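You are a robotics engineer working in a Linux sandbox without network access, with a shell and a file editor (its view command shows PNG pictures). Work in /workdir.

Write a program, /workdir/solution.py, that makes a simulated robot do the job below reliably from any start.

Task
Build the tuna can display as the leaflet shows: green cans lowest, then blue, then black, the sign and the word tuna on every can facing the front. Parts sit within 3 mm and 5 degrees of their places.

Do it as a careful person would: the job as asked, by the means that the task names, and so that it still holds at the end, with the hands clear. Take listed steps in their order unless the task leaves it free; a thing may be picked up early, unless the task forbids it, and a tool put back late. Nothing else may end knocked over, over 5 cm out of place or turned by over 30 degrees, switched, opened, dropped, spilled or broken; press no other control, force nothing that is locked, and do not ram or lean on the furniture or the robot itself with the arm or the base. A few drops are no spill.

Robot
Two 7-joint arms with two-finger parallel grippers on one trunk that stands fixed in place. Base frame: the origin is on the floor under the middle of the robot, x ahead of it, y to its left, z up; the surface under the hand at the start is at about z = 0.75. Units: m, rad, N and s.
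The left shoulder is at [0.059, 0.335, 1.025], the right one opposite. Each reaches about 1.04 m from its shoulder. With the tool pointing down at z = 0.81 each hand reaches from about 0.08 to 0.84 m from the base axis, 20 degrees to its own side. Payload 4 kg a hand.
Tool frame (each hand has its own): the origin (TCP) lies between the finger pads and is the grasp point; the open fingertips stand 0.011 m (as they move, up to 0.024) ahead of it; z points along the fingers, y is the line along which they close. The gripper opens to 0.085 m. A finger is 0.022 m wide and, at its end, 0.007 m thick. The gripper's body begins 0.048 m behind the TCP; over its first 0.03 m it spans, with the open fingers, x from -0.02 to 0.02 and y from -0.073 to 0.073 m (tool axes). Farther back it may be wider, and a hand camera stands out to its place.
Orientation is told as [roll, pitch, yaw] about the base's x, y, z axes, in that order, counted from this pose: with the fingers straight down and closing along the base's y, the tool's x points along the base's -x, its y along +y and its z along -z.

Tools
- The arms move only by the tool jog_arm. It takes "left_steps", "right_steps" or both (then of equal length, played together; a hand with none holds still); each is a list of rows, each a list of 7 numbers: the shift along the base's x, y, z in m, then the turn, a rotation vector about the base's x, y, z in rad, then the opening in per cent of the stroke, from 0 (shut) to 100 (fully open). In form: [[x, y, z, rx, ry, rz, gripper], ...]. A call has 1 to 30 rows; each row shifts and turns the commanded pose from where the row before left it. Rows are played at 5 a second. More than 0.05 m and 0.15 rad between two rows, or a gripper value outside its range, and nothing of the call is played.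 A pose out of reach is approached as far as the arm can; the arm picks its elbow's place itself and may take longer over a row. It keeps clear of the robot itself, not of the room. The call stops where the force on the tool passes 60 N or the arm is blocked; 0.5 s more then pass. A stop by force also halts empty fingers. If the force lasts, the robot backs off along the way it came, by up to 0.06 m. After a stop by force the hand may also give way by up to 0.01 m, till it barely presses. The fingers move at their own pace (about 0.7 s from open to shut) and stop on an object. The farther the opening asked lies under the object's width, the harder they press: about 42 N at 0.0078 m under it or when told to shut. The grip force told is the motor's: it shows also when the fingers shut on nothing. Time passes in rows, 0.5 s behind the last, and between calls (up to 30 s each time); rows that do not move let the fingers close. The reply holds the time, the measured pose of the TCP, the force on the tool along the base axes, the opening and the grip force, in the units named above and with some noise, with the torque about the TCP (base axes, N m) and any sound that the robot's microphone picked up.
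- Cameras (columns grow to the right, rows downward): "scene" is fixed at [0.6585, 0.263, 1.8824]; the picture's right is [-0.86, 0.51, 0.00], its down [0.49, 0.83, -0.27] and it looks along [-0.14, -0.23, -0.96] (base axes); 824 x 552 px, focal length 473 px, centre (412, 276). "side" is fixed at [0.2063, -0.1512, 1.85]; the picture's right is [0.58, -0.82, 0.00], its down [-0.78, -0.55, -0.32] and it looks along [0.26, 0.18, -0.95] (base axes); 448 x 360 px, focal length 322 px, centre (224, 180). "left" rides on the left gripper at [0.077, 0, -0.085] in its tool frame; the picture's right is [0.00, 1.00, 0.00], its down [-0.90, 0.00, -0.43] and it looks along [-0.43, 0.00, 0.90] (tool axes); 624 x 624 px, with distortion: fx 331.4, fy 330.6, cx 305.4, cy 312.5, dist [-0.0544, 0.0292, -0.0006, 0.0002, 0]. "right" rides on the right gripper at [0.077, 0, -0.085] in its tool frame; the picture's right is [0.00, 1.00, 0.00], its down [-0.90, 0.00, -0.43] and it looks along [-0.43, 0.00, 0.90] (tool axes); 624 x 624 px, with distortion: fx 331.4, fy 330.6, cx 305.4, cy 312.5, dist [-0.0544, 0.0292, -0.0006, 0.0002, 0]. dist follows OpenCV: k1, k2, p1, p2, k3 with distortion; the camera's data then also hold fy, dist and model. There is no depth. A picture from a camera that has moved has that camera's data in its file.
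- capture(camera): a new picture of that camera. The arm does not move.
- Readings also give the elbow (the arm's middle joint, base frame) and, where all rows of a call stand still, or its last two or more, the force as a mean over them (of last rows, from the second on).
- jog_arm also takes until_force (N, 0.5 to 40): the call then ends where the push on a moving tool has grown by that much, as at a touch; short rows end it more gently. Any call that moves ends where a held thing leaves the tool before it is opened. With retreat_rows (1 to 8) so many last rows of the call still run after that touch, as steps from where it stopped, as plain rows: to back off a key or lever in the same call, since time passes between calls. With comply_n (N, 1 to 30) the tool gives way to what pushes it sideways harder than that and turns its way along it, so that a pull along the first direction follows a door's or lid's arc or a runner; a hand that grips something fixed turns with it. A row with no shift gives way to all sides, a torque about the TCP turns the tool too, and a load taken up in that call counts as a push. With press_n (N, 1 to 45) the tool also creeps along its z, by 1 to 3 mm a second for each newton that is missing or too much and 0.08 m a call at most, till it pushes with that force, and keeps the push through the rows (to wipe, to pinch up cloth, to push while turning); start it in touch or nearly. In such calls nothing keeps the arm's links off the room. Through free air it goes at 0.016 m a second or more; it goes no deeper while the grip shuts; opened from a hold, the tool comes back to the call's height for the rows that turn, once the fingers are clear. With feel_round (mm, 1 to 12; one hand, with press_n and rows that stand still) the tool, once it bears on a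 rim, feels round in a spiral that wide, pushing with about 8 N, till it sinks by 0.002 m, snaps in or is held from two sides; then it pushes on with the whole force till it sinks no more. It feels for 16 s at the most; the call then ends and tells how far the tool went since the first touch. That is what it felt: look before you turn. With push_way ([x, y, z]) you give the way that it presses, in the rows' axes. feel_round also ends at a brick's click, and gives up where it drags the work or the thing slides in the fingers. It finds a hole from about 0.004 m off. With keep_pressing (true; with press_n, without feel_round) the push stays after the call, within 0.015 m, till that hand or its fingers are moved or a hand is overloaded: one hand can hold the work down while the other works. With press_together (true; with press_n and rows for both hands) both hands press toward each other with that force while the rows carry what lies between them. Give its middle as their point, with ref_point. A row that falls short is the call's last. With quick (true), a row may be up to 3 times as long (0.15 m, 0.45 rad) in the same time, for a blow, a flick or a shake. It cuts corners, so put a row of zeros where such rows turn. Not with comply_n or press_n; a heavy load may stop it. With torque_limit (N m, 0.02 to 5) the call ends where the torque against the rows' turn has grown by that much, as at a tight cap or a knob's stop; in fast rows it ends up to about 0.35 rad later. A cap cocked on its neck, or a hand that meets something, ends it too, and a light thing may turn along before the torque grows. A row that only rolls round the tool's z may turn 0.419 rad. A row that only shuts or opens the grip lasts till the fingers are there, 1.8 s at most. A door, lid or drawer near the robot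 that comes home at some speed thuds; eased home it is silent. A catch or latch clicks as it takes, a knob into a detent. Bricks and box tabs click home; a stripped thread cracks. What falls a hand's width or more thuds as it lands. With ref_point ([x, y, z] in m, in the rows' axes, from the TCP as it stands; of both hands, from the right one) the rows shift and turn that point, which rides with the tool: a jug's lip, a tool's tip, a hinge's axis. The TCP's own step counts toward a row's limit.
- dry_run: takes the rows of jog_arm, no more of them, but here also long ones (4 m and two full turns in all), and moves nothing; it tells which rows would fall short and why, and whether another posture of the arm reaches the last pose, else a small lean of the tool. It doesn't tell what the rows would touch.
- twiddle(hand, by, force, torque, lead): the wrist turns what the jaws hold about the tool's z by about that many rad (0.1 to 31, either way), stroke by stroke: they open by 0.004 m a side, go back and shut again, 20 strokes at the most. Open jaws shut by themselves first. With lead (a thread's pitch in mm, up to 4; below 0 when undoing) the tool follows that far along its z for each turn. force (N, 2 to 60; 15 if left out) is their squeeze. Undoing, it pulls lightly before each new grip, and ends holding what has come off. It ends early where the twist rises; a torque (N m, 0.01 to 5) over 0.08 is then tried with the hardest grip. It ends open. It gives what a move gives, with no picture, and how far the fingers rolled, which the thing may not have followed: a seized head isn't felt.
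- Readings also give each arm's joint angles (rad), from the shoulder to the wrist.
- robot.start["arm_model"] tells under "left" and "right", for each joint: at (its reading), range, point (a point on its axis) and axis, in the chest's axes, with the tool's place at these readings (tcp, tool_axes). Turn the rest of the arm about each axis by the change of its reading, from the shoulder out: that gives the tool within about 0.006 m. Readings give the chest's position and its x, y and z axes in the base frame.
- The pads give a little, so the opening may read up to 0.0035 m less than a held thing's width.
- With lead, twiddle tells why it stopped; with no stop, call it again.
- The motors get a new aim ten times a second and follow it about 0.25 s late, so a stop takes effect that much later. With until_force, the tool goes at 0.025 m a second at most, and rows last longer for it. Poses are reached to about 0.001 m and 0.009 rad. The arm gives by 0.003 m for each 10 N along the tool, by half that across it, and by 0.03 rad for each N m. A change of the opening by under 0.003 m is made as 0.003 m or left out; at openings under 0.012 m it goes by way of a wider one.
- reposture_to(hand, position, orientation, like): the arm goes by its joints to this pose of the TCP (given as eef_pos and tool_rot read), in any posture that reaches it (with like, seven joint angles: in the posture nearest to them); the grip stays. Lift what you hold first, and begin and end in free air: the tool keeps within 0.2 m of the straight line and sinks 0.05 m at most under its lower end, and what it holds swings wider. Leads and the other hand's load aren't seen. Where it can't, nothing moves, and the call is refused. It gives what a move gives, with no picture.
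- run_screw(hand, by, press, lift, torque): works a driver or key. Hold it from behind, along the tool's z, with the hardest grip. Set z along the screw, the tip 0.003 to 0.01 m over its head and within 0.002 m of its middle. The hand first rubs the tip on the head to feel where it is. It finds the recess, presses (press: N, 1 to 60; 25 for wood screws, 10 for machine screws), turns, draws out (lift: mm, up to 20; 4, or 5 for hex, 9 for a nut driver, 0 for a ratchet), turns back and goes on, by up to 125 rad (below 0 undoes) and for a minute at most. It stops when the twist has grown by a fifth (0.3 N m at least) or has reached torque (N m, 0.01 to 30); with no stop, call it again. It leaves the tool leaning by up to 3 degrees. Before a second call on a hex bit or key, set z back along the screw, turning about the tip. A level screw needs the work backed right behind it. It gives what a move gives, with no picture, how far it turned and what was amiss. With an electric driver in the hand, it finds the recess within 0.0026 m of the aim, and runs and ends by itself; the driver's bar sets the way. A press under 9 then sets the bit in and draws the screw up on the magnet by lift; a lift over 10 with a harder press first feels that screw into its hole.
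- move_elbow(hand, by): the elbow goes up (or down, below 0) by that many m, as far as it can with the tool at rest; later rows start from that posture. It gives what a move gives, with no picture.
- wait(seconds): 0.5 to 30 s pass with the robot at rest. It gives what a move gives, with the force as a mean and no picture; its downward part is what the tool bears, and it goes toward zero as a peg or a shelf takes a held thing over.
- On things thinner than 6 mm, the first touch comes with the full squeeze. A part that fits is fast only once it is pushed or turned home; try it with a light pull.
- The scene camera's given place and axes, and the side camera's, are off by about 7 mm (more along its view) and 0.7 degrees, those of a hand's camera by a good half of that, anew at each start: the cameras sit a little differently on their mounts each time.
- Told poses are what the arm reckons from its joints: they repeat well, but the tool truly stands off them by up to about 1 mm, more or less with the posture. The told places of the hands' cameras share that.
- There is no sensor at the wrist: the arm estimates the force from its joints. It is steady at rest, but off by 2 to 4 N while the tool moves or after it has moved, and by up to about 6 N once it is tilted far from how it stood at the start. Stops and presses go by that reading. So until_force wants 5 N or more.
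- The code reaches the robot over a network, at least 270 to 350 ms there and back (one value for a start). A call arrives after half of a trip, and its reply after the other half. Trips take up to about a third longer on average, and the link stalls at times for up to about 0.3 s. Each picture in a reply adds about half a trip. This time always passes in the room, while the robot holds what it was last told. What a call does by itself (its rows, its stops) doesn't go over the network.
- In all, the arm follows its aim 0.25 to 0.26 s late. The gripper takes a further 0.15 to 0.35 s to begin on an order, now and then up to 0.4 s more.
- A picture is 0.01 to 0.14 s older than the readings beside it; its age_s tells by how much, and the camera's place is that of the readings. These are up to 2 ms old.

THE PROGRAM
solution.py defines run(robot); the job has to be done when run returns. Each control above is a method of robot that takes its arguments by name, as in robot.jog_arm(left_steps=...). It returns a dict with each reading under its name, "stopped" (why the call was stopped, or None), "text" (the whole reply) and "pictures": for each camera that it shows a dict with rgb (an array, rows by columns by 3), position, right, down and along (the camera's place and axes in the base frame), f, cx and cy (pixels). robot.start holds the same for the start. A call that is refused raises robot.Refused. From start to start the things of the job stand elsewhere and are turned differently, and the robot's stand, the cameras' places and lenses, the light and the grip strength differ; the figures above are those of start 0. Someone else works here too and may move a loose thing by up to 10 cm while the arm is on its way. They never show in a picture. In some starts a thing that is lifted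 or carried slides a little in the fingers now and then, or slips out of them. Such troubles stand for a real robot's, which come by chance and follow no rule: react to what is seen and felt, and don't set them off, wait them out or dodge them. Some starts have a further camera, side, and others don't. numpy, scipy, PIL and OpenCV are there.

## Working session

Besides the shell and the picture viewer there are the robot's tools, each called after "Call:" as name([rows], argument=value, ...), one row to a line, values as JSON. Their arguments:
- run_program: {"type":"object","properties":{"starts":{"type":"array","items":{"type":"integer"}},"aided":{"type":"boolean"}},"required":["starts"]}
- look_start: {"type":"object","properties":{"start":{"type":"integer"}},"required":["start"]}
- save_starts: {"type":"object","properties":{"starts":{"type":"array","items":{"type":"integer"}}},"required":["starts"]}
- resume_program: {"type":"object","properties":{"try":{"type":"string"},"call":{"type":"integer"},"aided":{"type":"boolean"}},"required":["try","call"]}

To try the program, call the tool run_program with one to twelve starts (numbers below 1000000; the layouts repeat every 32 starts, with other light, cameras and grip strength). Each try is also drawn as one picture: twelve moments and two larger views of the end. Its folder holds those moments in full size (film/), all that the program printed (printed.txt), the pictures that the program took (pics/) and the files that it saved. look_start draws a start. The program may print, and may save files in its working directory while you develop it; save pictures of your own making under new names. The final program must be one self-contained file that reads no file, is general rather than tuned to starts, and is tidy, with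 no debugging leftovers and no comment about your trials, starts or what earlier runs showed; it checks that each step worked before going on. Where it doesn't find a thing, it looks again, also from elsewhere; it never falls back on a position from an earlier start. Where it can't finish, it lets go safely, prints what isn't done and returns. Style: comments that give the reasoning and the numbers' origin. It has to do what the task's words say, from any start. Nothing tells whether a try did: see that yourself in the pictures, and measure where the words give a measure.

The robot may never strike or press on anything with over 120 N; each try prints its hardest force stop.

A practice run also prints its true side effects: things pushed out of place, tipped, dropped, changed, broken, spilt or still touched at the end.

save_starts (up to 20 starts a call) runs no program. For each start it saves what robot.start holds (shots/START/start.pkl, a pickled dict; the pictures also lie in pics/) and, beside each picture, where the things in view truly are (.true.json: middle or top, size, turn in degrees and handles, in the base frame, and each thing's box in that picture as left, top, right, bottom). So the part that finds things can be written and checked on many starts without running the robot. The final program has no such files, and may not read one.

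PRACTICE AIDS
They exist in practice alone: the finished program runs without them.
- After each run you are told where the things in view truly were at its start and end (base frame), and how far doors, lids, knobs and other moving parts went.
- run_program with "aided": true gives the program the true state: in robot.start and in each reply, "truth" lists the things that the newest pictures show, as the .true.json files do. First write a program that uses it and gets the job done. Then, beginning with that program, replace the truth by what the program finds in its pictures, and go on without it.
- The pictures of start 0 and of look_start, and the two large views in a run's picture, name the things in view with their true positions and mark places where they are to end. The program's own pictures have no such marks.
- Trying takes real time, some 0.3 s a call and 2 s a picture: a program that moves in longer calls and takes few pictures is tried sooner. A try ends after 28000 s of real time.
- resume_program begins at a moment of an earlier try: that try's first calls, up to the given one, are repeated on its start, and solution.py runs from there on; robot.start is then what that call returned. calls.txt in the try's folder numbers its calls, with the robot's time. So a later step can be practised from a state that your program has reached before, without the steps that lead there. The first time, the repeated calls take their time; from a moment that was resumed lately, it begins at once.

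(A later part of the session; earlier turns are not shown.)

Call:
run_program(starts=[9,10,11,36,37,39], aided=true)

```text
start 9: the program ran to its end; ended at 1585 s after 837 calls; force stops 0; side effects: none; picture: runs/014_start9/film.png
truly, at the start (base frame, m): display base middle [0.639, 0.111, 0.772], turned -89.0 degrees; display post middle [0.779, -0.351, 0.756], turned -84.0 degrees; small sweet corn can middle [0.569, 0.302, 0.769], turned 120.0 degrees; small sweet corn can middle [0.581, 0.438, 0.769], turned -137.0 degrees; small sweet corn can middle [0.658, 0.318, 0.769], turned -128.0 degrees; small sweet corn can middle [0.714, 0.414, 0.769], turned -90.0 degrees; long shelf middle [0.754, 0.553, 0.755], turned 90.0 degrees; small spring water can middle [0.566, -0.096, 0.769], turned -134.0 degrees; small spring water can middle [0.58, -0.183, 0.769], turned -78.0 degrees; small spring water can middle [0.606, -0.314, 0.769], turned -33.0 degrees; short shelf middle [0.781, -0.2, 0.755], turned -93.0 degrees; small hot pepper can middle [0.656, -0.081, 0.769], turned -53.0 degrees; small hot pepper can middle [0.667, -0.191, 0.769], turned -91.0 degrees; display sign middle [0.865, -0.21, 0.775], turned -95.0 degrees; leaflet middle [0.816, 0.11, 0.883], turned -90.0 degrees
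truly, at the end (base frame, m): display base middle [0.639, 0.111, 0.772], turned -89.0 degrees; display post middle [0.673, 0.111, 0.846], turned 91.0 degrees; small sweet corn can middle [0.62, 0.14, 0.783], turned -88.0 degrees; small sweet corn can middle [0.62, 0.2, 0.783], turned -88.0 degrees; small sweet corn can middle [0.622, 0.081, 0.783], turned -89.0 degrees; small sweet corn can middle [0.623, 0.02, 0.783], turned -89.0 degrees; long shelf middle [0.639, 0.111, 0.807], turned -88.0 degrees; small spring water can middle [0.621, 0.11, 0.828], turned -88.0 degrees; small spring water can middle [0.623, 0.05, 0.828], turned -89.0 degrees; small spring water can middle [0.62, 0.17, 0.828], turned -88.0 degrees; short shelf middle [0.638, 0.11, 0.852], turned -89.0 degrees; small hot pepper can middle [0.621, 0.08, 0.873], turned -88.0 degrees; small hot pepper can middle [0.62, 0.14, 0.873], turned -88.0 degrees; display sign middle [0.888, -0.211, 0.762], turned -83.0 degrees
t the tool; the commanded pose is now the measured one).
   STOP 777 stopped in row 6 (right hand): the held thing left the tool; the commanded pose is now the measured one stopped in row 6  [0.1, 1.1, 0.6] 1.318
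The right arm was stopped in row 6 (right hand): the held thing left the tool; the commanded pose is now the measured one.
   STOP 813 stopped in row 2 (right hand): the held thing left the tool; the commanded pose is now the measured one stopped in row 2  [0.6, 2.1, 0.5] 0.963
The fingers didn't get the sign.
Not done: There is no sign that a hand can bring. Still to be placed: sign
 calls 837 t 1585.1 cpu 215 MB 249

start 10: the program ran to its end; ended at 1596 s after 789 calls; force stops 0; side effects: none; picture: runs/014_start10/film.png
truly, at the start (base frame, m): display base middle [0.579, -0.1, 0.772], turned -89.0 degrees; display post middle [0.658, -0.554, 0.756], turned -71.0 degrees; small sweet corn can middle [0.499, 0.127, 0.769], turned 91.0 degrees; small sweet corn can middle [0.507, 0.205, 0.769], turned -101.0 degrees; small sweet corn can middle [0.585, 0.102, 0.769], turned -118.0 degrees; small sweet corn can middle [0.621, 0.233, 0.769], turned -55.0 degrees; long shelf middle [0.775, 0.269, 0.755], turned 101.0 degrees; small spring water can middle [0.529, -0.299, 0.769], turned -113.0 degrees; small spring water can middle [0.506, -0.387, 0.769], turned -67.0 degrees; small spring water can middle [0.527, -0.495, 0.769], turned -79.0 degrees; short shelf middle [0.736, -0.396, 0.755], turned -90.0 degrees; small hot pepper can middle [0.616, -0.3, 0.769], turned -57.0 degrees; small hot pepper can middle [0.602, -0.388, 0.769], turned -92.0 degrees; display sign middle [0.825, -0.407, 0.775], turned -87.0 degrees; leaflet middle [0.766, -0.09, 0.883], turned -90.0 degrees
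truly, at the end (base frame, m): display base middle [0.579, -0.1, 0.772], turned -89.0 degrees; display post middle [0.613, -0.1, 0.846], turned -89.0 degrees; small sweet corn can middle [0.56, -0.071, 0.783], turned -88.0 degrees; small sweet corn can middle [0.562, -0.19, 0.783], turned -88.0 degrees; small sweet corn can middle [0.562, -0.13, 0.783], turned -89.0 degrees; small sweet corn can middle [0.559, -0.011, 0.783], turned -89.0 degrees; long shelf middle [0.579, -0.101, 0.807], turned -89.0 degrees; small spring water can middle [0.562, -0.101, 0.828], turned -89.0 degrees; small spring water can middle [0.563, -0.162, 0.828], turned -89.0 degrees; small spring water can middle [0.561, -0.041, 0.828], turned -88.0 degrees; short shelf middle [0.578, -0.101, 0.852], turned -89.0 degrees; small hot pepper can middle [0.561, -0.132, 0.873], turned -89.0 degrees; small hot pepper can middle [0.56, -0.072, 0.873], turned -88.0 degrees; display sign middle [0.612, -0.1, 0.933], turned -89.0 degrees; corn wheel middle [0.357, 0.578, 0.767], turned 104.0 degrees; corn wheel middle [0.284, 0.578, 0.767], turned 101.0 degrees
   REFUSED reposture 0 [-1.408  0.12  -1.518  1.742 -3.018 -1.4   -0.108]
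The green can isn't as it was.
The blue can isn't as it was.
   RETRY black can
   RIGHTING [-1.3 -0.1  0. ]
The display is built.
 calls 788 t 1595.3 cpu 179 MB 253

start 11: the program ran to its end; ended at 1692 s after 938 calls; force stops 0; side effects: none; picture: runs/014_start11/film.png
truly, at the start (base frame, m): display base middle [0.549, 0.001, 0.772], turned -96.0 degrees; display post middle [0.71, -0.403, 0.756], turned -86.0 degrees; small sweet corn can middle [0.531, 0.213, 0.769], turned -73.0 degrees; small sweet corn can middle [0.52, 0.336, 0.769], turned -134.0 degrees; small sweet corn can middle [0.616, 0.22, 0.769], turned -128.0 degrees; small sweet corn can middle [0.713, 0.305, 0.769], turned -96.0 degrees; long shelf middle [0.696, 0.462, 0.755], turned -26.0 degrees; small spring water can middle [0.523, -0.2, 0.769], turned -119.0 degrees; small spring water can middle [0.521, -0.284, 0.769], turned -84.0 degrees; small spring water can middle [0.554, -0.393, 0.769], turned -55.0 degrees; short shelf middle [0.727, -0.291, 0.755], turned -87.0 degrees; small hot pepper can middle [0.616, -0.2, 0.769], turned -57.0 degrees; small hot pepper can middle [0.62, -0.305, 0.769], turned -73.0 degrees; display sign middle [0.821, -0.299, 0.775], turned -86.0 degrees
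truly, at the end (base frame, m): display base middle [0.549, 0.001, 0.772], turned -96.0 degrees; display post middle [0.583, -0.002, 0.846], turned 84.0 degrees; small sweet corn can middle [0.534, 0.033, 0.783], turned -95.0 degrees; small sweet corn can middle [0.522, -0.088, 0.783], turned -96.0 degrees; small sweet corn can middle [0.528, -0.026, 0.783], turned -95.0 degrees; small sweet corn can middle [0.54, 0.092, 0.783], turned -95.0 degrees; long shelf middle [0.548, 0.001, 0.807], turned -95.0 degrees; small spring water can middle [0.53, 0.003, 0.828], turned -96.0 degrees; small spring water can middle [0.525, -0.057, 0.828], turned -96.0 degrees; small spring water can middle [0.536, 0.063, 0.828], turned -95.0 degrees; short shelf middle [0.549, 0.001, 0.852], turned -96.0 degrees; small hot pepper can middle [0.529, -0.027, 0.873], turned -95.0 degrees; small hot pepper can middle [0.535, 0.033, 0.873], turned -96.0 degrees; display sign middle [0.821, -0.299, 0.775], turned -86.0 degrees
helf']
   STOP 472 stopped in row 4 (left hand): the held thing left the tool; the commanded pose is now the measured one stopped in row 4  [1.4, 0.1, 0.9] 0.641
The long shelf didn't come up (stopped in row 4 (left hand): the held thing left the tool; the commanded pose is now the measured one).
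The fingers met something beside the long shelf.
The fingers met something beside the long shelf.
The fingers met something beside the long shelf.
   SLID blue can [-0.7  0.6 -4. ] 2.4
There is no free way for the short shelf.
Not done: There is no sign that a hand can bring. Still to be placed: sign
 calls 938 t 1692.0 cpu 203 MB 253

start 36: the program ran to its end; ended at 276 s after 130 calls; force stops 0; side effects: none; picture: runs/014_start36/film.png
truly, at the start (base frame, m): display base middle [0.6, -0.051, 0.772], turned -88.0 degrees; display post middle [0.663, -0.506, 0.756], turned -98.0 degrees; small sweet corn can middle [0.578, 0.167, 0.769], turned -62.0 degrees; small sweet corn can middle [0.567, 0.284, 0.769], turned -117.0 degrees; small sweet corn can middle [0.666, 0.17, 0.769], turned -128.0 degrees; small sweet corn can middle [0.663, 0.27, 0.769], turned -65.0 degrees; long shelf middle [0.796, 0.326, 0.755], turned 74.0 degrees; small spring water can middle [0.57, -0.25, 0.769], turned -125.0 degrees; small spring water can middle [0.586, -0.335, 0.769], turned -76.0 degrees; small spring water can middle [0.611, -0.42, 0.769], turned -24.0 degrees; short shelf middle [0.797, -0.366, 0.755], turned -97.0 degrees; small hot pepper can middle [0.666, -0.25, 0.769], turned -57.0 degrees; small hot pepper can middle [0.671, -0.34, 0.769], turned -98.0 degrees; display sign middle [0.885, -0.352, 0.775], turned 92.0 degrees; leaflet middle [0.816, -0.04, 0.883], turned -90.0 degrees
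truly, at the end (base frame, m): display base middle [0.6, -0.051, 0.772], turned -88.0 degrees; display post middle [0.635, -0.05, 0.846], turned 92.0 degrees; small sweet corn can middle [0.578, 0.167, 0.769], turned -62.0 degrees; small sweet corn can middle [0.567, 0.284, 0.769], turned -117.0 degrees; small sweet corn can middle [0.666, 0.17, 0.769], turned -128.0 degrees; small sweet corn can middle [0.663, 0.27, 0.769], turned -65.0 degrees; long shelf middle [0.796, 0.326, 0.755], turned 74.0 degrees; small spring water can middle [0.57, -0.25, 0.769], turned -125.0 degrees; small spring water can middle [0.586, -0.335, 0.769], turned -76.0 degrees; small spring water can middle [0.611, -0.42, 0.769], turned -24.0 degrees; short shelf middle [0.797, -0.366, 0.755], turned -97.0 degrees; small hot pepper can middle [0.666, -0.25, 0.769], turned -57.0 degrees; small hot pepper can middle [0.671, -0.34, 0.769], turned -98.0 degrees; display sign middle [0.885, -0.352, 0.775], turned 92.0 degrees; corn wheel middle [0.334, 0.628, 0.767], turned 101.0 degrees; corn wheel middle [0.407, 0.628, 0.767], turned 104.0 degrees
Not done: The right arm has no free way back. Still to be placed: green can, green can, green can, green can, long shelf, blue can, blue can, blue can, short shelf, black can, black can, sign
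 calls 130 t 276.0 cpu 68 MB 253

start 37: the program ran to its end; ended at 2235 s after 1243 calls; force stops 0; side effects: none; picture: runs/014_start37/film.png
truly, at the start (base frame, m): display base middle [0.55, 0.017, 0.772], turned -81.0 degrees; display post middle [0.676, -0.432, 0.756], turned -79.0 degrees; small sweet corn can middle [0.531, 0.215, 0.769], turned -66.0 degrees; small sweet corn can middle [0.539, 0.312, 0.769], turned -110.0 degrees; small sweet corn can middle [0.616, 0.22, 0.769], turned -128.0 degrees; small sweet corn can middle [0.668, 0.351, 0.769], turned -84.0 degrees; long shelf middle [0.769, 0.365, 0.755], turned -88.0 degrees; small spring water can middle [0.534, -0.171, 0.769], turned -95.0 degrees; small spring water can middle [0.516, -0.262, 0.769], turned -71.0 degrees; small spring water can middle [0.538, -0.417, 0.769], turned -31.0 degrees; short shelf middle [0.736, -0.284, 0.755], turned -91.0 degrees; small hot pepper can middle [0.619, -0.184, 0.769], turned -54.0 degrees; small hot pepper can middle [0.608, -0.278, 0.769], turned -93.0 degrees; display sign middle [0.834, -0.347, 0.775], turned -89.0 degrees; leaflet middle [0.769, 0.023, 0.883], turned -90.0 degrees
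truly, at the end (base frame, m): display base middle [0.55, 0.017, 0.772], turned -81.0 degrees; display post middle [0.585, 0.024, 0.846], turned 99.0 degrees; small sweet corn can middle [0.537, -0.016, 0.783], turned -81.0 degrees; small sweet corn can middle [0.546, -0.075, 0.783], turned -82.0 degrees; small sweet corn can middle [0.528, 0.044, 0.783], turned -81.0 degrees; small sweet corn can middle [0.519, 0.103, 0.783], turned -80.0 degrees; long shelf middle [0.551, 0.018, 0.807], turned -81.0 degrees; small spring water can middle [0.533, 0.016, 0.828], turned -82.0 degrees; small spring water can middle [0.542, -0.044, 0.828], turned -82.0 degrees; small spring water can middle [0.524, 0.074, 0.828], turned -80.0 degrees; short shelf middle [0.551, 0.02, 0.852], turned -83.0 degrees; small hot pepper can middle [0.537, -0.011, 0.873], turned -83.0 degrees; small hot pepper can middle [0.529, 0.048, 0.873], turned -82.0 degrees; display sign middle [0.647, -0.183, 0.775], turned -91.0 degrees
}
The right arm was stopped in row 11 (right hand): the held thing left the tool; the commanded pose is now the measured one.
   RETRY sign
The sign has shifted too far in the fingers.
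   SHORT [ 0.63   0.738  0.576  1.038 -0.782  1.45  -1.524]
   STOP 1218 stopped in row 5 (right hand): the held thing left the tool; the commanded pose is now the measured one stopped in row 5  [0.7, 1.9, 1.1] 1.384
The right arm was stopped in row 5 (right hand): the held thing left the tool; the commanded pose is now the measured one.
Not done: There is no sign that a hand can bring. Still to be placed: sign
 calls 1243 t 2235.2 cpu 331 MB 266

start 39: the program ran to its end; ended at 1268 s after 649 calls; force stops 0; side effects: none; picture: runs/014_start39/film.png
truly, at the start (base frame, m): display base middle [0.615, -0.026, 0.772], turned -85.0 degrees; display post middle [0.715, -0.5, 0.756], turned -97.0 degrees; small sweet corn can middle [0.58, 0.164, 0.769], turned -69.0 degrees; small sweet corn can middle [0.599, 0.265, 0.769], turned -95.0 degrees; small sweet corn can middle [0.666, 0.17, 0.769], turned -128.0 degrees; small sweet corn can middle [0.693, 0.31, 0.769], turned 72.0 degrees; long shelf middle [0.818, 0.296, 0.755], turned -72.0 degrees; small spring water can middle [0.559, -0.222, 0.769], turned -124.0 degrees; small spring water can middle [0.571, -0.308, 0.769], turned -69.0 degrees; small spring water can middle [0.567, -0.456, 0.769], turned -49.0 degrees; short shelf middle [0.782, -0.333, 0.755], turned -91.0 degrees; small hot pepper can middle [0.664, -0.229, 0.769], turned -58.0 degrees; small hot pepper can middle [0.68, -0.364, 0.769], turned -105.0 degrees; display sign middle [0.872, -0.354, 0.775], turned -89.0 degrees; leaflet middle [0.816, -0.04, 0.883], turned -90.0 degrees
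truly, at the end (base frame, m): display base middle [0.615, -0.026, 0.772], turned -85.0 degrees; display post middle [0.649, -0.024, 0.846], turned 95.0 degrees; small sweet corn can middle [0.599, -0.057, 0.783], turned -85.0 degrees; small sweet corn can middle [0.604, -0.118, 0.783], turned -85.0 degrees; small sweet corn can middle [0.594, 0.002, 0.783], turned -85.0 degrees; small sweet corn can middle [0.59, 0.062, 0.783], turned -85.0 degrees; long shelf middle [0.614, -0.027, 0.807], turned -85.0 degrees; small spring water can middle [0.597, -0.028, 0.828], turned -85.0 degrees; small spring water can middle [0.601, -0.088, 0.828], turned -86.0 degrees; small spring water can middle [0.592, 0.032, 0.828], turned -85.0 degrees; short shelf middle [0.614, -0.027, 0.852], turned -85.0 degrees; small hot pepper can middle [0.599, -0.058, 0.873], turned -85.0 degrees; small hot pepper can middle [0.595, 0.001, 0.873], turned -85.0 degrees; display sign middle [0.649, -0.024, 0.933], turned -85.0 degrees; corn wheel middle [0.407, 0.628, 0.767], turned 104.0 degrees
   SLID sign [-0.1  1.3 -4.1] 3.0
   RIGHTING [-0.6  0.9  0. ]
The display is built.
 calls 649 t 1267.3 cpu 127 MB 256
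```

```bash
cd /workdir && wc src/*.py && ls dev runs | head -120
```

```text
  406  2440 17410 src/a_geo.py
  268  1797 14049 src/b_vision.py
  233  1759 12949 src/c_find.py
  142   790  7140 src/d_arm.py
  295  2072 15962 src/e_plan.py
  509  3116 26816 src/f_job.py
 1853 11974 94326 total
dev:
ba.py
build.py
cal.pkl
cans.pkl
dv.py
ed.py
emu.py
exp3.py
explib.py
f1.out
f2.out
fake.out
fake.py
gfit.py
held.pkl
hook.py
m.png
m1.png
m2.png
m3.png
m4.png
mont.py
pfit.py
rect.py
replay.py
sup.pkl
t.py
t1.py
t2.py
t3.py
t4.py
t5.py
t6.py
t7.py
t8.py
tbench.py
tbench2.py
tdisp.py
tfall.py
theld.py
theld2.py
tins.py
tpick.py
tr.py
trace.py
tslip.py
tslip2.py
tsup.py
tsurvey.py

runs:
002_start0
003_start0
004_start1
004_start10
004_start12
004_start13
004_start4
004_start9
005_start0
006_start0
007_start0
008_start0
009_start0
010_start0
011_start0
012_start1
012_start2
012_start3
012_start4
012_start5
012_start6
012_start7
012_start8
013_start10
013_start11
013_start12
013_start13
013_start14
013_start15
013_start36
013_start37
013_start39
013_start9
014_start10
014_start11
014_start36
014_start37
014_start39
014_start9
```

```bash
cd /workdir && cat src/e_plan.py src/f_job.py
```

```text
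from d_arm import *  # DEV
# ---------------------------------------------------------------------------- planning

@dataclass
class Grip:
    """The tool's pose in a part's frame: as the hand goes for it, and once it is held."""
    before: np.ndarray
    held: np.ndarray
    width: float
    opening: float
    cost: float


@functools.lru_cache(maxsize=None)
def grips(kind):
    """All ways to hold a part. A hand that leans to its camera's side sees the part's foot and
    its place best, and keeps clear of the post; those grips cost least."""

    def grip(spot, width, yaw, lean, depth, cost, spare=16):
        """The fingertips stand depth mm beyond that spot of the part."""
        pose = tool_pose(*np.multiply(spot, MM), yaw, lean) @ shift(z=depth * MM - tip_ahead(width * MM))
        return Grip(pose, pose, width * MM, (width + spare) * MM, cost)

    def to_table(height, lean):
        """The depth that leaves a leaning pad's lower corner 1.5 mm over the table."""
        lean = np.radians(abs(lean))
        return (height - 1.5 - 11 * np.sin(lean)) / np.cos(lean)

    def turned(ways, pose):
        return [replace(way, before=pose @ way.before, held=pose @ way.held) for way in ways]

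    def tipping(ways, tips):
        """Close to the wall the hand has to lean out: shutting, the fingers tip the part to them."""
        return [replace(way, opening=min(way.opening + tip * MM, 0.078), cost=way.cost + tip / 20,
                        before=shift(edge) @ turn("y", np.sign(edge) * tip) @ shift(-edge) @ way.held)
                for way in ways for edge in (-way.width / 2, way.width / 2) for tip in tips]

    if kind in CANS:  # the fingertips end 3 mm or more above the pockets' rims
        ways = [grip((0, 0, 24), 53, yaw, lean, 14, abs(lean - 18) / 20, spare=12)
                for lean in (-90, -58, 45, -12, 0, 10, 18, 28) for yaw in range(0, 360, 15)]
        return ways + turned(ways[:72], part(kind, np.eye(4)).flipped("x").pose)  # for a fallen one
    if kind == "post":  # either end may go down and either face to the front
        ways = [grip((0, 0, z), width, yaw, lean, to_table(half, 90 - lean), abs(lean - 48) / 20 + abs(z) / 60)
                for width, half, yaw in ((30, 6, 0), (12, 15, 90))
                for z in (-25, 0, 25, 50) for lean in (40, 48, 56, 65, 80)]
        return [replace(way, before=turn("x", a) @ turn("z", b) @ way.held)
                for way in ways for a in (0, 180) for b in (0, 180)]
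    if kind == "sign":
        ways = [grip((0, 0, 36), 24, yaw, lean, 18, abs(lean - 20) / 30, spare=24)
                for yaw in (90, 270) for lean in (-58, -45, -30, -15, 0, 15, 25, 35, 45)]
        flat = [grip((0, 0, 14), 50, yaw, lean, to_table(12, lean), 1)
                for yaw in (90, 270) for lean in (-45, 0, 30, 45)]
        flat += tipping(flat, (15, 20))
        faces = [shift(z=25 * MM) @ turn("y", side) @ shift(z=-12 * MM) for side in (90, -90)]
        return ways + tipping(ways, (10, 20, 30)) + turned(flat, faces[0]) + turned(flat, faces[1])
    by_tab = [grip((-5, 0, 6), 46, yaw, lean, to_table(6, lean), abs(lean - 25) / 30)
              for yaw in (0, 180) for lean in (-12, 0, 12, 20, 28, 35, 42)]
    by_tray = [grip((ROW_X, y, 6), 58.6, yaw, lean, to_table(6, lean), 1 + abs(lean - 15) / 30, spare=12)
               for y in (-45, 45) for yaw in (90, 270) for lean in (-25, -12, 0, 12, 25)]
    return by_tab + by_tray


@dataclass(eq=False)
class Place:
    """Where a part is to go: its pose on a support, and how far it slides down into that."""
    support: Thing
    offset: np.ndarray
    depth: float = 0.0

    def pose(self, height=0.0):
        return shift(z=height) @ self.support.pose @ self.offset


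@dataclass
class Plan:
    arm: Arm
    thing: Thing
    grip: Grip
    place: Place
    picked: tuple = None     # once it is gripped: the part as it stood, and the last view of it there
    held: np.ndarray = None  # the tool's pose in the part's frame, as last seen

    @property
    def part_pose(self):
        return self.arm.tool @ inv(self.held)


APPROACH = 0.08  # the open hand comes and goes this far along its own axis
SAG = 0.012      # room that is left under a part, in case it slides down in the fingers
LIFT = 0.06      # lifts a part over the cans
HOVER = 0.025    # over the mouth of its place
RELEASE = 0.008  # by how much the fingers open to let go: 4 mm a side fits between the cans


class Scene:
    """What stands where, and the planning of moves through it."""

    def __init__(self, arms, bench):
        self.arms, self.bench = arms, bench
        self.leaflet = Thing("leaflet", LEAFLET, bench.pose @ SHEET)
        self.loose, self.built = [], []

    @property
    def missing(self):
        return list((KIT - Counter(thing.kind for thing in self.built + self.loose)).elements())

    def is_near(self, arm, thing):
        return arm.side * (thing.middle[1] - self.bench.pose[1, 3]) > 0

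    def besides(self, *things):
        """All that stands on the bench but these."""
        return [self.leaflet] + [other for other in self.built + self.loose if other not in things]

    def obstacles(self, arm, *besides):
        idle = [Thing("hand", Cylinder(100, -355, 25), other.tool) for other in self.arms if other is not arm]
        return [Thing("walls", WALLS, self.bench.pose), *idle, *self.besides(*besides)]

    def elbow_room(self, arm, postures):
        """The gap between the walls and the elbow, which is 0.13 m thick."""
        elbows = np.array([arm.chain(posture)[1][3] for posture in postures])
        return WALLS.distance(apply(inv(self.bench.pose), elbows)).min() - 0.065

    def follow(self, arm, joints, poses):
        """The joint angles at the end of a path, or None if the elbow would get near a wall."""
        postures = None if joints is None else arm.follow(joints, poses)
        if postures is None or self.elbow_room(arm, postures) < min(0.03, self.elbow_room(arm, [joints]) - 0.003):
            return None
        return postures[-1]

    def strain(self, arm, path):
        """Above 1 where the elbow or a joint's speed leave little room for the model's errors."""
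        postures = np.r_[[arm.joints], arm.follow(arm.joints, path)]
        return max(0.06 / max(self.elbow_room(arm, postures), MM), abs(np.diff(postures, axis=0)).max() / 0.3)

    def routes(self, start, end, loaded):
        """Ways from start to end, low and direct ones first: up, toward the robot, across while
        turning, and down again."""
        level = loaded and abs(tilt_of(start @ loaded.pose) - tilt_of(end @ loaded.pose)) < 45
        if not loaded:
            yield [line(start, end, laps=laps) for laps in (0, 1, -1)]
        for rise, room, across in itertools.product((0, 0.04, 0.09, 0.16), (0, 0.2, 0.33), (1, 0, 2)):
            z = max(start[2, 3], end[2, 3]) + rise
            vias = [pose.copy() for pose in (start, start, end, end)]
            for via in vias:
                via[2, 3] = z
            for via in vias[1:3]:
                via[0, 3] = min(via[0, 3], self.bench.pose[0, 3] - room)
                via[1, 3] = (start, via, end)[across][1, 3]
            lead = line(start, vias[0]) + line(vias[0], vias[1])
            tail = line(vias[2], vias[3]) + line(vias[3], end)
            yield [lead + line(vias[1], vias[2], level=level, laps=laps) + tail for laps in (0, 1, -1)]

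    def free_routes(self, arm, joints, start, end, opening, thing=None, load=None):
        """Free paths for the hand, each with the joint angles at its end. If thing is carried,
        load is that thing in the tool's frame."""
        obstacles = [self.bench, *self.obstacles(arm, thing)]

        def gap(pose):
            skin = apply(pose, load.skin if load else np.zeros((0, 3)))
            carried = clearance(np.r_[skin, skin - [0, 0, SAG]], obstacles, enough=0.01)
            return min(hand_clearance(pose, opening, obstacles, 0.01), carried)

        needed = min(0.008, gap(start) - 0.5 * MM, gap(end) - 0.5 * MM)
        for paths in self.routes(start, end, load):
            for path in sorted(paths, key=len)[:2]:
                if arm.may_spin(joints, [start, *path]) and all(gap(pose) > needed for pose in path[::4]):
                    after = self.follow(arm, joints, path)
                    if after is not None and all(gap(pose) > needed for pose in path):
                        yield path, after

    def arrive(self, arm, joints, *trip):
        """The joint angles after the best free path, or None."""
        return None if joints is None else next((after for _, after in self.free_routes(arm, joints, *trip)), None)

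    def lift(self, pose):
        """The move that frees a part at this pose: over the cans, or all the way off the post."""
        below = apply(self.built[0].pose, [0, 0, (PLATE + POST_LENGTH) * MM]) - origin(pose)
        return shift(z=max(below[2] + HOVER, 0) if np.hypot(*below[:2]) < 0.02 else LIFT)

    def room_to_pick(self, arm, thing, grip):
        """The smallest gap while the hand comes, shuts and lifts; below 0 if it can't."""
        tool = thing.pose @ grip.before
        stages = [(tool, grip.opening), (tool, grip.width), (tool @ shift(z=-0.03), grip.opening),
                  (tool @ shift(z=-APPROACH), grip.opening), (self.lift(thing.pose) @ tool, grip.width)]
        return self.room(arm, thing, stages)

    def room_to_place(self, arm, thing, place, grip, least=0.0):
        tool, opening = place.pose() @ grip.held, grip.width + RELEASE
        stages = [(tool @ shift(z=-back), opening) for back in (0, 0.03, APPROACH)]
        stages += [(shift(z=z) @ tool, grip.width) for z in np.linspace(0, place.depth + HOVER, 3)]
        return self.room(arm, thing, stages, least)

    def room(self, arm, thing, stages, least=0.0):
        if not all(arm.reaches(tool) and tool[2, 2] < -0.3 for tool, _ in stages):
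            return -1.0
        gap, obstacles = 0.008, self.obstacles(arm, thing)
        for tool, opening in stages:
            gap = hand_clearance(tool, opening, obstacles, gap)
            if gap < least or hand_clearance(tool, opening, [self.bench], 0) < -3 * MM:
                return -1.0
        return gap

    def feasible(self, plan):
        """Plays the whole transfer through on the arm's model."""
        arm, thing, grip, place = plan.arm, plan.thing, plan.grip, plan.place
        pick, put = thing.pose @ grip.before, place.pose() @ grip.held
        near, lifted = pick @ shift(z=-APPROACH), self.lift(thing.pose) @ pick
        over = shift(z=place.depth + HOVER) @ put
        joints = self.arrive(arm, arm.joints, arm.tool, near, grip.opening)
        joints = self.follow(arm, joints, line(near, pick) + line(pick, lifted))
        joints = self.arrive(arm, joints, lifted, over, grip.width, thing, thing.at(inv(grip.held)))
        return self.follow(arm, joints, line(over, put) + line(put, put @ shift(z=-APPROACH))) is not None

    def options(self, arm, thing, place, choice):
        """Plans with the grips of this choice that have room at both ends, the best first."""
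        options = []
        for grip in choice:
            here = self.room_to_pick(arm, thing, grip)
            there = self.room_to_place(arm, thing, place, grip) if here >= 0 else -1
            if there >= 0:
                options.append((grip.cost - (here + there) / 0.005, Plan(arm, thing, grip, place)))
        return [plan for _, plan in sorted(options, key=lambda option: option[0])]

    def free_places(self, arm, thing, ways):
        """Spots on the table with room for the fingers all round, the handiest first, each in
        all of these attitudes."""
        spots = itertools.product(np.arange(-0.36, -0.08, 0.04), np.arange(0.2, 0.52, 0.05))
        for x, y in sorted(spots, key=lambda spot: np.hypot(spot[0] + 0.26, spot[1] - 0.3)):
            for attitude in ways:
                place = Place(self.bench, shift(x, arm.side * y, -TABLE_Z) @ resting(thing.kind, attitude).pose)
                on_bench = BENCH.distance(apply(place.offset, thing.shape.skin) * [1, 1, 0]).max() <= 0
                if on_bench and clearance(thing.at(place.pose()).skin, self.obstacles(arm, thing)) > 0.02:
                    yield place

    def plan_stopover(self, arm, thing, ways, next_move):
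        """A move to a spot on the table, in one of these attitudes, from where there is a next move."""
        ways = [turn("z", arm.side * yaw) @ way for yaw in (20, -20, 70, -70, 115, -115, 160, -160) for way in ways]
        taking = [grip for grip in grips(thing.kind) if self.room_to_pick(arm, thing, grip) >= 0]
        places = itertools.islice(self.free_places(arm, thing, ways), 100 if taking else 0)
        for plans in itertools.islice(filter(None, (self.options(arm, thing, p, taking) for p in places)), 20):
            plan = next(filter(self.feasible, plans[:3]), None)
            if plan:
                now, thing.pose = thing.pose, plan.place.pose()
                leads_on, thing.pose = next_move(), now
                if leads_on:
                    return plan
        return None

    def plan_righting(self, arm, thing):
        """One grip tips a part by a quarter turn, round the line along which the fingers close. So
        what is upside down goes onto its side first, and so does a sign that lies flat."""
        if thing.pose[2, 2] < -0.7 or (thing.kind == "sign" and abs(thing.pose[2, 0]) > 0.7):
            ways = [turn("x", 90) @ turn("z", roll) for roll in range(0, 360, 90 if thing.kind in CANS else 180)]
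            return self.plan_stopover(arm, thing, ways, lambda: self.plan_righting(arm, thing))
        return self.plan_stopover(arm, thing, [np.eye(4)], lambda: True)

    def plan_move(self, thing, goal):
        """The next move toward having this part at the goal, or None. The arm on the part's own
        side is asked first, for the other one would have to reach over the display."""
        near, far = sorted(self.arms, key=lambda arm: not self.is_near(arm, thing))
        if thing.kind != "post" and tilt_of(thing.pose) > 45:
            as_it_is = [levelled(thing)]
            return (self.plan_righting(near, thing)
                    or self.plan_stopover(near, thing, as_it_is, lambda: self.plan_righting(near, thing))
                    or self.plan_righting(far, thing))
        fitting = {arm: [grip for grip in grips(thing.kind) if self.room_to_place(arm, thing, goal, grip) >= 0]
                   for arm in self.arms}

        def direct(arm):
            return next(filter(self.feasible, self.options(arm, thing, goal, fitting[arm])[:10]), None)

        laid_out = attitudes("post") if thing.kind == "post" else [np.eye(4)]
        return (direct(near)
                or (fitting[near] and self.plan_stopover(near, thing, laid_out, lambda: direct(near)))
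                or direct(far)
                or self.plan_stopover(near, thing, laid_out, lambda: direct(far))
                or self.plan_stopover(far, thing, laid_out, lambda: direct(far)))
< truncated lines 278-526 >
... fingers.")
        guess = thing.at(arm.tool @ inv(plan.grip.held))
        found = track_label(*plan.picked, guess, view) if thing.kind in CANS else None
        quality = 9  # DEV
        if found is None:
            others, pads = self.scene.besides(thing), arm.tool @ turn("x", 90)
            found, quality = likelier(fit(guess, [view], others, guess.pose, 1.5 * MM, 1, (MM, 0.7)),
                                      fit(guess, [view], others, pads, 0.015, 8, (0.5 * MM, 0.4)))
            if quality < 0.5 or angle(found.pose, guess.pose) > 10:
                note("held?", quality, found)  # DEV
                raise Mishap(f"The {thing.kind} has shifted too far in the fingers.")
            if thing.kind in CANS:
                found = track_label(*plan.picked, found, view) or found
        note("held", quality, found, inv(guess.pose) @ found.pose)  # DEV
        plan.held = inv(found.pose) @ arm.tool
        if distance(found.pose, guess.pose) > 4 * MM or angle(found.pose, guess.pose) > 4:
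            print("   SLID", thing.kind, np.round(origin(inv(guess.pose) @ found.pose) * 1000, 1), round(angle(found.pose, guess.pose), 1))  # DEV
            plan.grip = replace(plan.grip, held=plan.held)
        view.hand.append(found)
        return view

    def find_support(self, support, views, held=None):
        """The base or a shelf as these views show it, which includes how far the arm is off in
        height. The base is loose: if it has moved, all that is built has moved along."""
        found, quality = fit(support, views, self.scene.besides(support, held), slide=4 * MM, twist=3, firm=(MM, 0.2))
        note("support", quality, found, inv(support.pose) @ found.pose)  # DEV
        if quality < 0.4:
            raise Mishap(f"The {support.kind} isn't as it was.")
        spin = turn("z", yaw_of(found.pose) - yaw_of(support.pose))
        move = shift(*found.pose[:2, 3]) @ spin @ shift(*-support.pose[:2, 3])
        for thing in self.scene.built if support.kind == "base" else [support]:
            thing.pose = move @ thing.pose
        return found

    def find_post_top(self, plan, view):
        """How far the post's top is from where it should be: the post can lean by 3 degrees. The
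        part hides it, so the hand looks from nearby, unturned to keep the arm's errors the same."""
        arm, thing, post = plan.arm, plan.thing, plan.place.support
        top = post.skin[post.skin[:, 2] > post.skin[:, 2].max() - 0.04]
        views, start = [], arm.tool
        for y in (0.03, -0.03, 0):
            poses = [shift(x, y, z) @ start for x in (-0.04, -0.065, -0.09) for z in (-0.008, -0.04)]
            seen = [view.would_see(pose, top, []).mean() for pose in poses]
            for share, pose in sorted(zip(np.round(seen, 1), poses), key=lambda pair: -pair[0]):
                if len(views) < 2 and share > 0.3 and self.travel(arm, pose):
                    views.append(self.look_at_held(plan))
                    break
        if not views or not self.travel(arm, start):
            raise Mishap(f"No free way for the {thing.kind}.")
        found, quality = fit(post, views, self.scene.besides(post, thing), slide=7 * MM, twist=0, firm=(MM, 1))
        note("post", quality, found, inv(post.pose) @ found.pose)  # DEV
        if quality < 0.4:
            raise Mishap("The post isn't as it was.")
        end = [0, 0, POST_LENGTH * MM / 2]
        return shift(*apply(found.pose, end) - apply(post.pose, end))

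    def insert(self, plan):
        """Lowers the part into its place, and checks that it went all the way down. If it didn't,
        it is tried again a little off, mostly along the line of sight, where pictures tell least."""
        arm, thing, place = plan.arm, plan.thing, plan.place
        on_post = place.support.kind == "post"
        views = [self.look_at_held(plan)]
        for ahead, aside in NUDGES:
            nudge = shift(*apply(turn("z", yaw_of(arm.tool)), [ahead * MM, aside * MM, 0]))
            if on_post:
                nudge = nudge @ self.find_post_top(plan, views[-1])
            for _ in range(4):
                if not on_post:  # fitted to the same pictures, so that the camera's errors cancel
                    place = replace(place, support=self.find_support(plan.place.support, views, thing))
                if self.scene.room_to_place(arm, thing, plan.place, plan.grip, -2 * MM) < -2 * MM:
                    raise Mishap(f"The {thing.kind} has slid so that the hand has no room.")
                mouth = nudge @ place.pose(place.depth + 3 * MM)
                miss = inv(mouth) @ plan.part_pose
                note("miss", miss)  # DEV
                if np.linalg.norm(origin(miss) * [1, 1, 0.1]) < 0.6 * MM and angle(miss, np.eye(4)) < 1:
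                    break
                # The joints stick in small steps to the side, so the hand always comes from above.
                above = shift(z=9 * MM) @ mouth @ plan.held
                arm.play(line(arm.tool, above, 5 * MM) + line(above, mouth @ plan.held, 3 * MM))
                views = [views[0], self.look_at_held(plan)]
            # What goes over the post ends above the socket, so that the post stands upright.
            seat = shift(z=nudge[2, 3]) @ place.pose() if on_post else nudge @ place.pose()
            stages = [(shift(z=-9 * MM) @ mouth, SLOW), (shift(z=4 * MM) @ seat, 4 * MM), (shift(z=-MM) @ seat, SLOW)]
            for pose, step in stages if place.depth > 0.01 else stages[-1:]:
                aim = pose @ plan.held
                if not arm.move(aim, step, until_force=TOUCH) or distance(arm.tool, aim) > 3 * MM:
                    break
            note("down", bool(arm.stopped), arm.force, (origin(arm.tool) - origin(aim)) * 1000)  # DEV
            self.look_at_held(plan)
            note("seat", inv(seat) @ plan.part_pose)  # DEV
            if plan.part_pose[2, 3] - seat[2, 3] < min(place.depth / 2, 4 * MM):
                return
            print("   RETRY", thing.kind)  # DEV
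            arm.move(shift(z=mouth[2, 3] + 0.02 - plan.part_pose[2, 3]) @ arm.tool, 3 * MM)
            views = [self.look_at_held(plan)]
        raise Mishap(f"The {thing.kind} doesn't go into its place.")

    def set_down(self, arm, pose):
        """Lowers the hand to this pose, or till what it holds stands on the table."""
        if self.feel_to(arm, shift(z=5 * MM) @ pose, 3 * MM):
            arm.move(shift(z=-MM) @ pose, SLOW, until_force=TOUCH)

    def let_go(self, arm, opening):
        arm.grip(opening)
        self.carried = None
        arm.move(arm.tool @ shift(z=-APPROACH), 0.015)

    def transfer(self, plan):
        arm, thing, place = plan.arm, plan.thing, plan.place
        note("PLAN", thing.kind, arm.name, place.support.kind, yaw_of(plan.grip.held), 180 - tilt_of(plan.grip.held))  # DEV
        self.pick(plan)
        if not self.lift(plan):
            raise Mishap(f"The {thing.kind} didn't come up ({arm.stopped}).")
        if not self.travel(arm, place.pose(place.depth + HOVER) @ plan.grip.held):
            raise Mishap(f"There is no free way for the {thing.kind}.")
        if place.support is self.scene.bench:
            self.look_at_held(plan)
            self.set_down(arm, place.pose() @ plan.held)
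        else:
            self.insert(plan)
        self.let_go(arm, plan.grip.width + RELEASE)
        thing.pose, self.begun = place.pose(), None

    # ------------------------------------------------------------------------ after a mishap

    def set_aside(self, plan):
        """Puts what the hand holds on a free spot, or else back where it came from."""
        arm, thing, grip = plan.arm, plan.thing, plan.grip
        yaws = yaw_of(plan.picked[0].pose) + np.array([0, 45, -45, 90, -90, 135, -135, 180])
        ways = [turn("z", yaw) @ attitude for attitude in attitudes(thing.kind) for yaw in yaws]
        spots = (place.pose() @ grip.held for place in self.scene.free_places(arm, thing, ways)
                 if self.scene.room_to_place(arm, thing, place, grip) >= 0)
        for pose in itertools.chain(itertools.islice(spots, 12), [plan.picked[1].tool]):
            if self.travel(arm, shift(z=LIFT) @ pose):
                self.set_down(arm, pose)
                return self.let_go(arm, grip.width + RELEASE)
        self.set_down(arm, shift(z=TABLE_Z - arm.tool[2, 3]) @ arm.tool)
        self.let_go(arm, grip.width + RELEASE)

    def empty_hand(self):
        """Backs out of the plan that is under way."""
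        plan, arm = self.begun, self.begun.arm
        arm.grip(arm.asked_opening)  # a stop halts the fingers; if the part is gone, they shut
        if self.carried and self.holds(plan):
            self.lift(plan)
            self.set_aside(plan)
        elif self.carried:
            self.carried = None
            arm.look()  # DEV
            arm.move(shift(z=LIFT) @ arm.tool)
        elif distance(arm.tool, plan.thing.pose @ plan.grip.before) < APPROACH - 0.01:
            self.let_go(arm, plan.grip.opening)

    def recover(self):
        """A part that falls or is moved may push others, so all on that side are found anew."""
        plan, scene = self.begun, self.scene
        self.empty_hand()
        self.begun = None
        scene.loose = [thing for thing in scene.loose
                       if thing is not plan.thing and not scene.is_near(plan.arm, thing)]
        self.find_missing(plan.arm)

    # ------------------------------------------------------------------------ the steps

    def review(self, plans):
        """Looks at the display from three sides. Gives each plan's part as it sits on the base,
        or None where it isn't to be seen."""
        base, arm = self.scene.built[0], plans[-1].arm
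        views = self.tour(arm, DISPLAY_VIEWS, shift(*base.pose[:2, 3], plans[0].thing.middle[2]))
        as_seen = self.find_support(base, views).pose @ inv(base.pose)
        results = []
        for plan in plans:
            thing, seat = plan.thing, as_seen @ plan.place.pose()
            if thing.kind == "sign":
                framed = Thing("sign", FRAMED_SIGN, seat)
                found, quality = fit(framed, views, self.scene.besides(thing), firm=(MM, 1))
            else:
                found, quality = self.refit(thing, views, 6 * MM, seat, (MM, 1))
            note("review", quality, found, inv(seat) @ found.pose, len(views))  # DEV
            results.append(found.at(inv(as_seen) @ found.pose) if quality > 0.35 else None)
        return results

    def right_post(self, sign, place):
        """The post has play in its socket, and the laden shelves keep it as it leans. So the sign
        is moved to its place without lifting it, which takes the post along."""
        way = shift(*(origin(place.pose()) - origin(sign.pose))[:2])
        plan = self.scene.plan_move(sign, place)
        print("   RIGHTING", np.round(origin(way) * 1000, 1))  # DEV
        if plan:
            self.call(plan.arm)
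            self.pick(plan)
            plan.arm.move(way @ plan.picked[0].pose @ plan.held, SLOW, until_force=TOUCH)
            self.let_go(plan.arm, plan.grip.width + RELEASE)
            self.begun = None

    def approve(self, plans):
        """Whether these parts sit right. Those that don't count as loose again."""
        for plan, found in zip(list(plans), self.review(plans)):
            seat, thing = plan.place.pose(), plan.thing
            # All the way down, a can is held to 1 mm by its pocket; the post's lean is put right last.
            if not found or abs(found.pose - seat)[2, 3] > 3 * MM or distance(found.pose, seat) > 8 * MM or (
                    abs(yaw_of(inv(seat) @ found.pose)) > 3.5 or tilt_of(found.pose) > 4.5):
                print("   BAD?", thing.kind)  # DEV
                thing.pose = found.pose if found else seat
                plans.remove(plan)
                self.scene.built.remove(thing)
                self.scene.loose.append(thing)
                return False
            if thing.kind == "sign" and distance(found.pose, seat) > self.sign_limit:
                self.sign_limit = min(self.sign_limit + 0.4 * MM, 3 * MM)
                thing.pose = found.pose
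                self.right_post(thing, plan.place)
                return False
        return True

    def step(self, kind, *goals):
        """One step of the leaflet. What doesn't sit right is taken out and put in again."""
        scene, done = self.scene, []
        for _ in range(10 + 5 * len(goals)):
            try:
                if self.begun:
                    self.recover()
                for arm in self.arms:
                    self.park(arm)
                if len(done) == len(goals):
                    if self.approve(done):
                        return done[0].thing
                    continue
                goal = next(goal for goal in goals if all(plan.place is not goal for plan in done))
                plan = scene.choose(kind, goal)
                if plan is None:
                    raise Stuck(f"There is no {kind} that a hand can bring.")
                self.transfer(plan)
                if plan.place is goal:
                    done.append(plan)
                    scene.loose.remove(plan.thing)
                    scene.built.append(plan.thing)
            except Mishap as mishap:
                print(mishap)
        raise Stuck(f"The {kind} won't go to its place.")

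    def build(self):
        self.get_ready()
        tier = base = self.scene.built[0]
        post = self.step("post", Place(base, shift(z=(PLATE + POST_LENGTH / 2) * MM), (SOCKET_TOP - PLATE) * MM))

        def on_post(depth):
            return Place(post, shift(z=(POST_LENGTH / 2 - depth) * MM), depth * MM)

        floor, free = PLATE, POST_LENGTH
        for kind, count, shelf_kind in zip(CANS, (4, 3, 2), ("long shelf", "short shelf", None)):
            row = sorted((np.arange(count) - (count - 1) / 2) * PITCH, key=abs)
            self.step(kind, *(Place(tier, shift(ROW_X * MM, y * MM, floor * MM), RIM * MM) for y in row))
            free -= CAN_HEIGHT
            if shelf_kind:
                tier = self.step(shelf_kind, on_post(free))
                floor, free = SHELF_FLOOR, free - SHELF_FLOOR
        self.step("sign", on_post(SIGN_SOCKET))

    def finish(self):
        """Leaves the hands empty and clear."""
        if self.begun:
            self.empty_hand()
        for arm in self.arms if self.scene else ():
            self.park(arm)


def run(robot):
    job = Job(robot)
    try:
        job.build()
        print("The display is built.")
    except (Stuck, Mishap, robot.Refused) as reason:
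        built = Counter(thing.kind for thing in job.scene.built) if job.scene else Counter()
        print("Not done:", reason, "Still to be placed:", ", ".join((KIT - built).elements()))
    try:
        job.finish()
    except (Stuck, Mishap, robot.Refused) as reason:
        print("The hands aren't clear:", reason)
```

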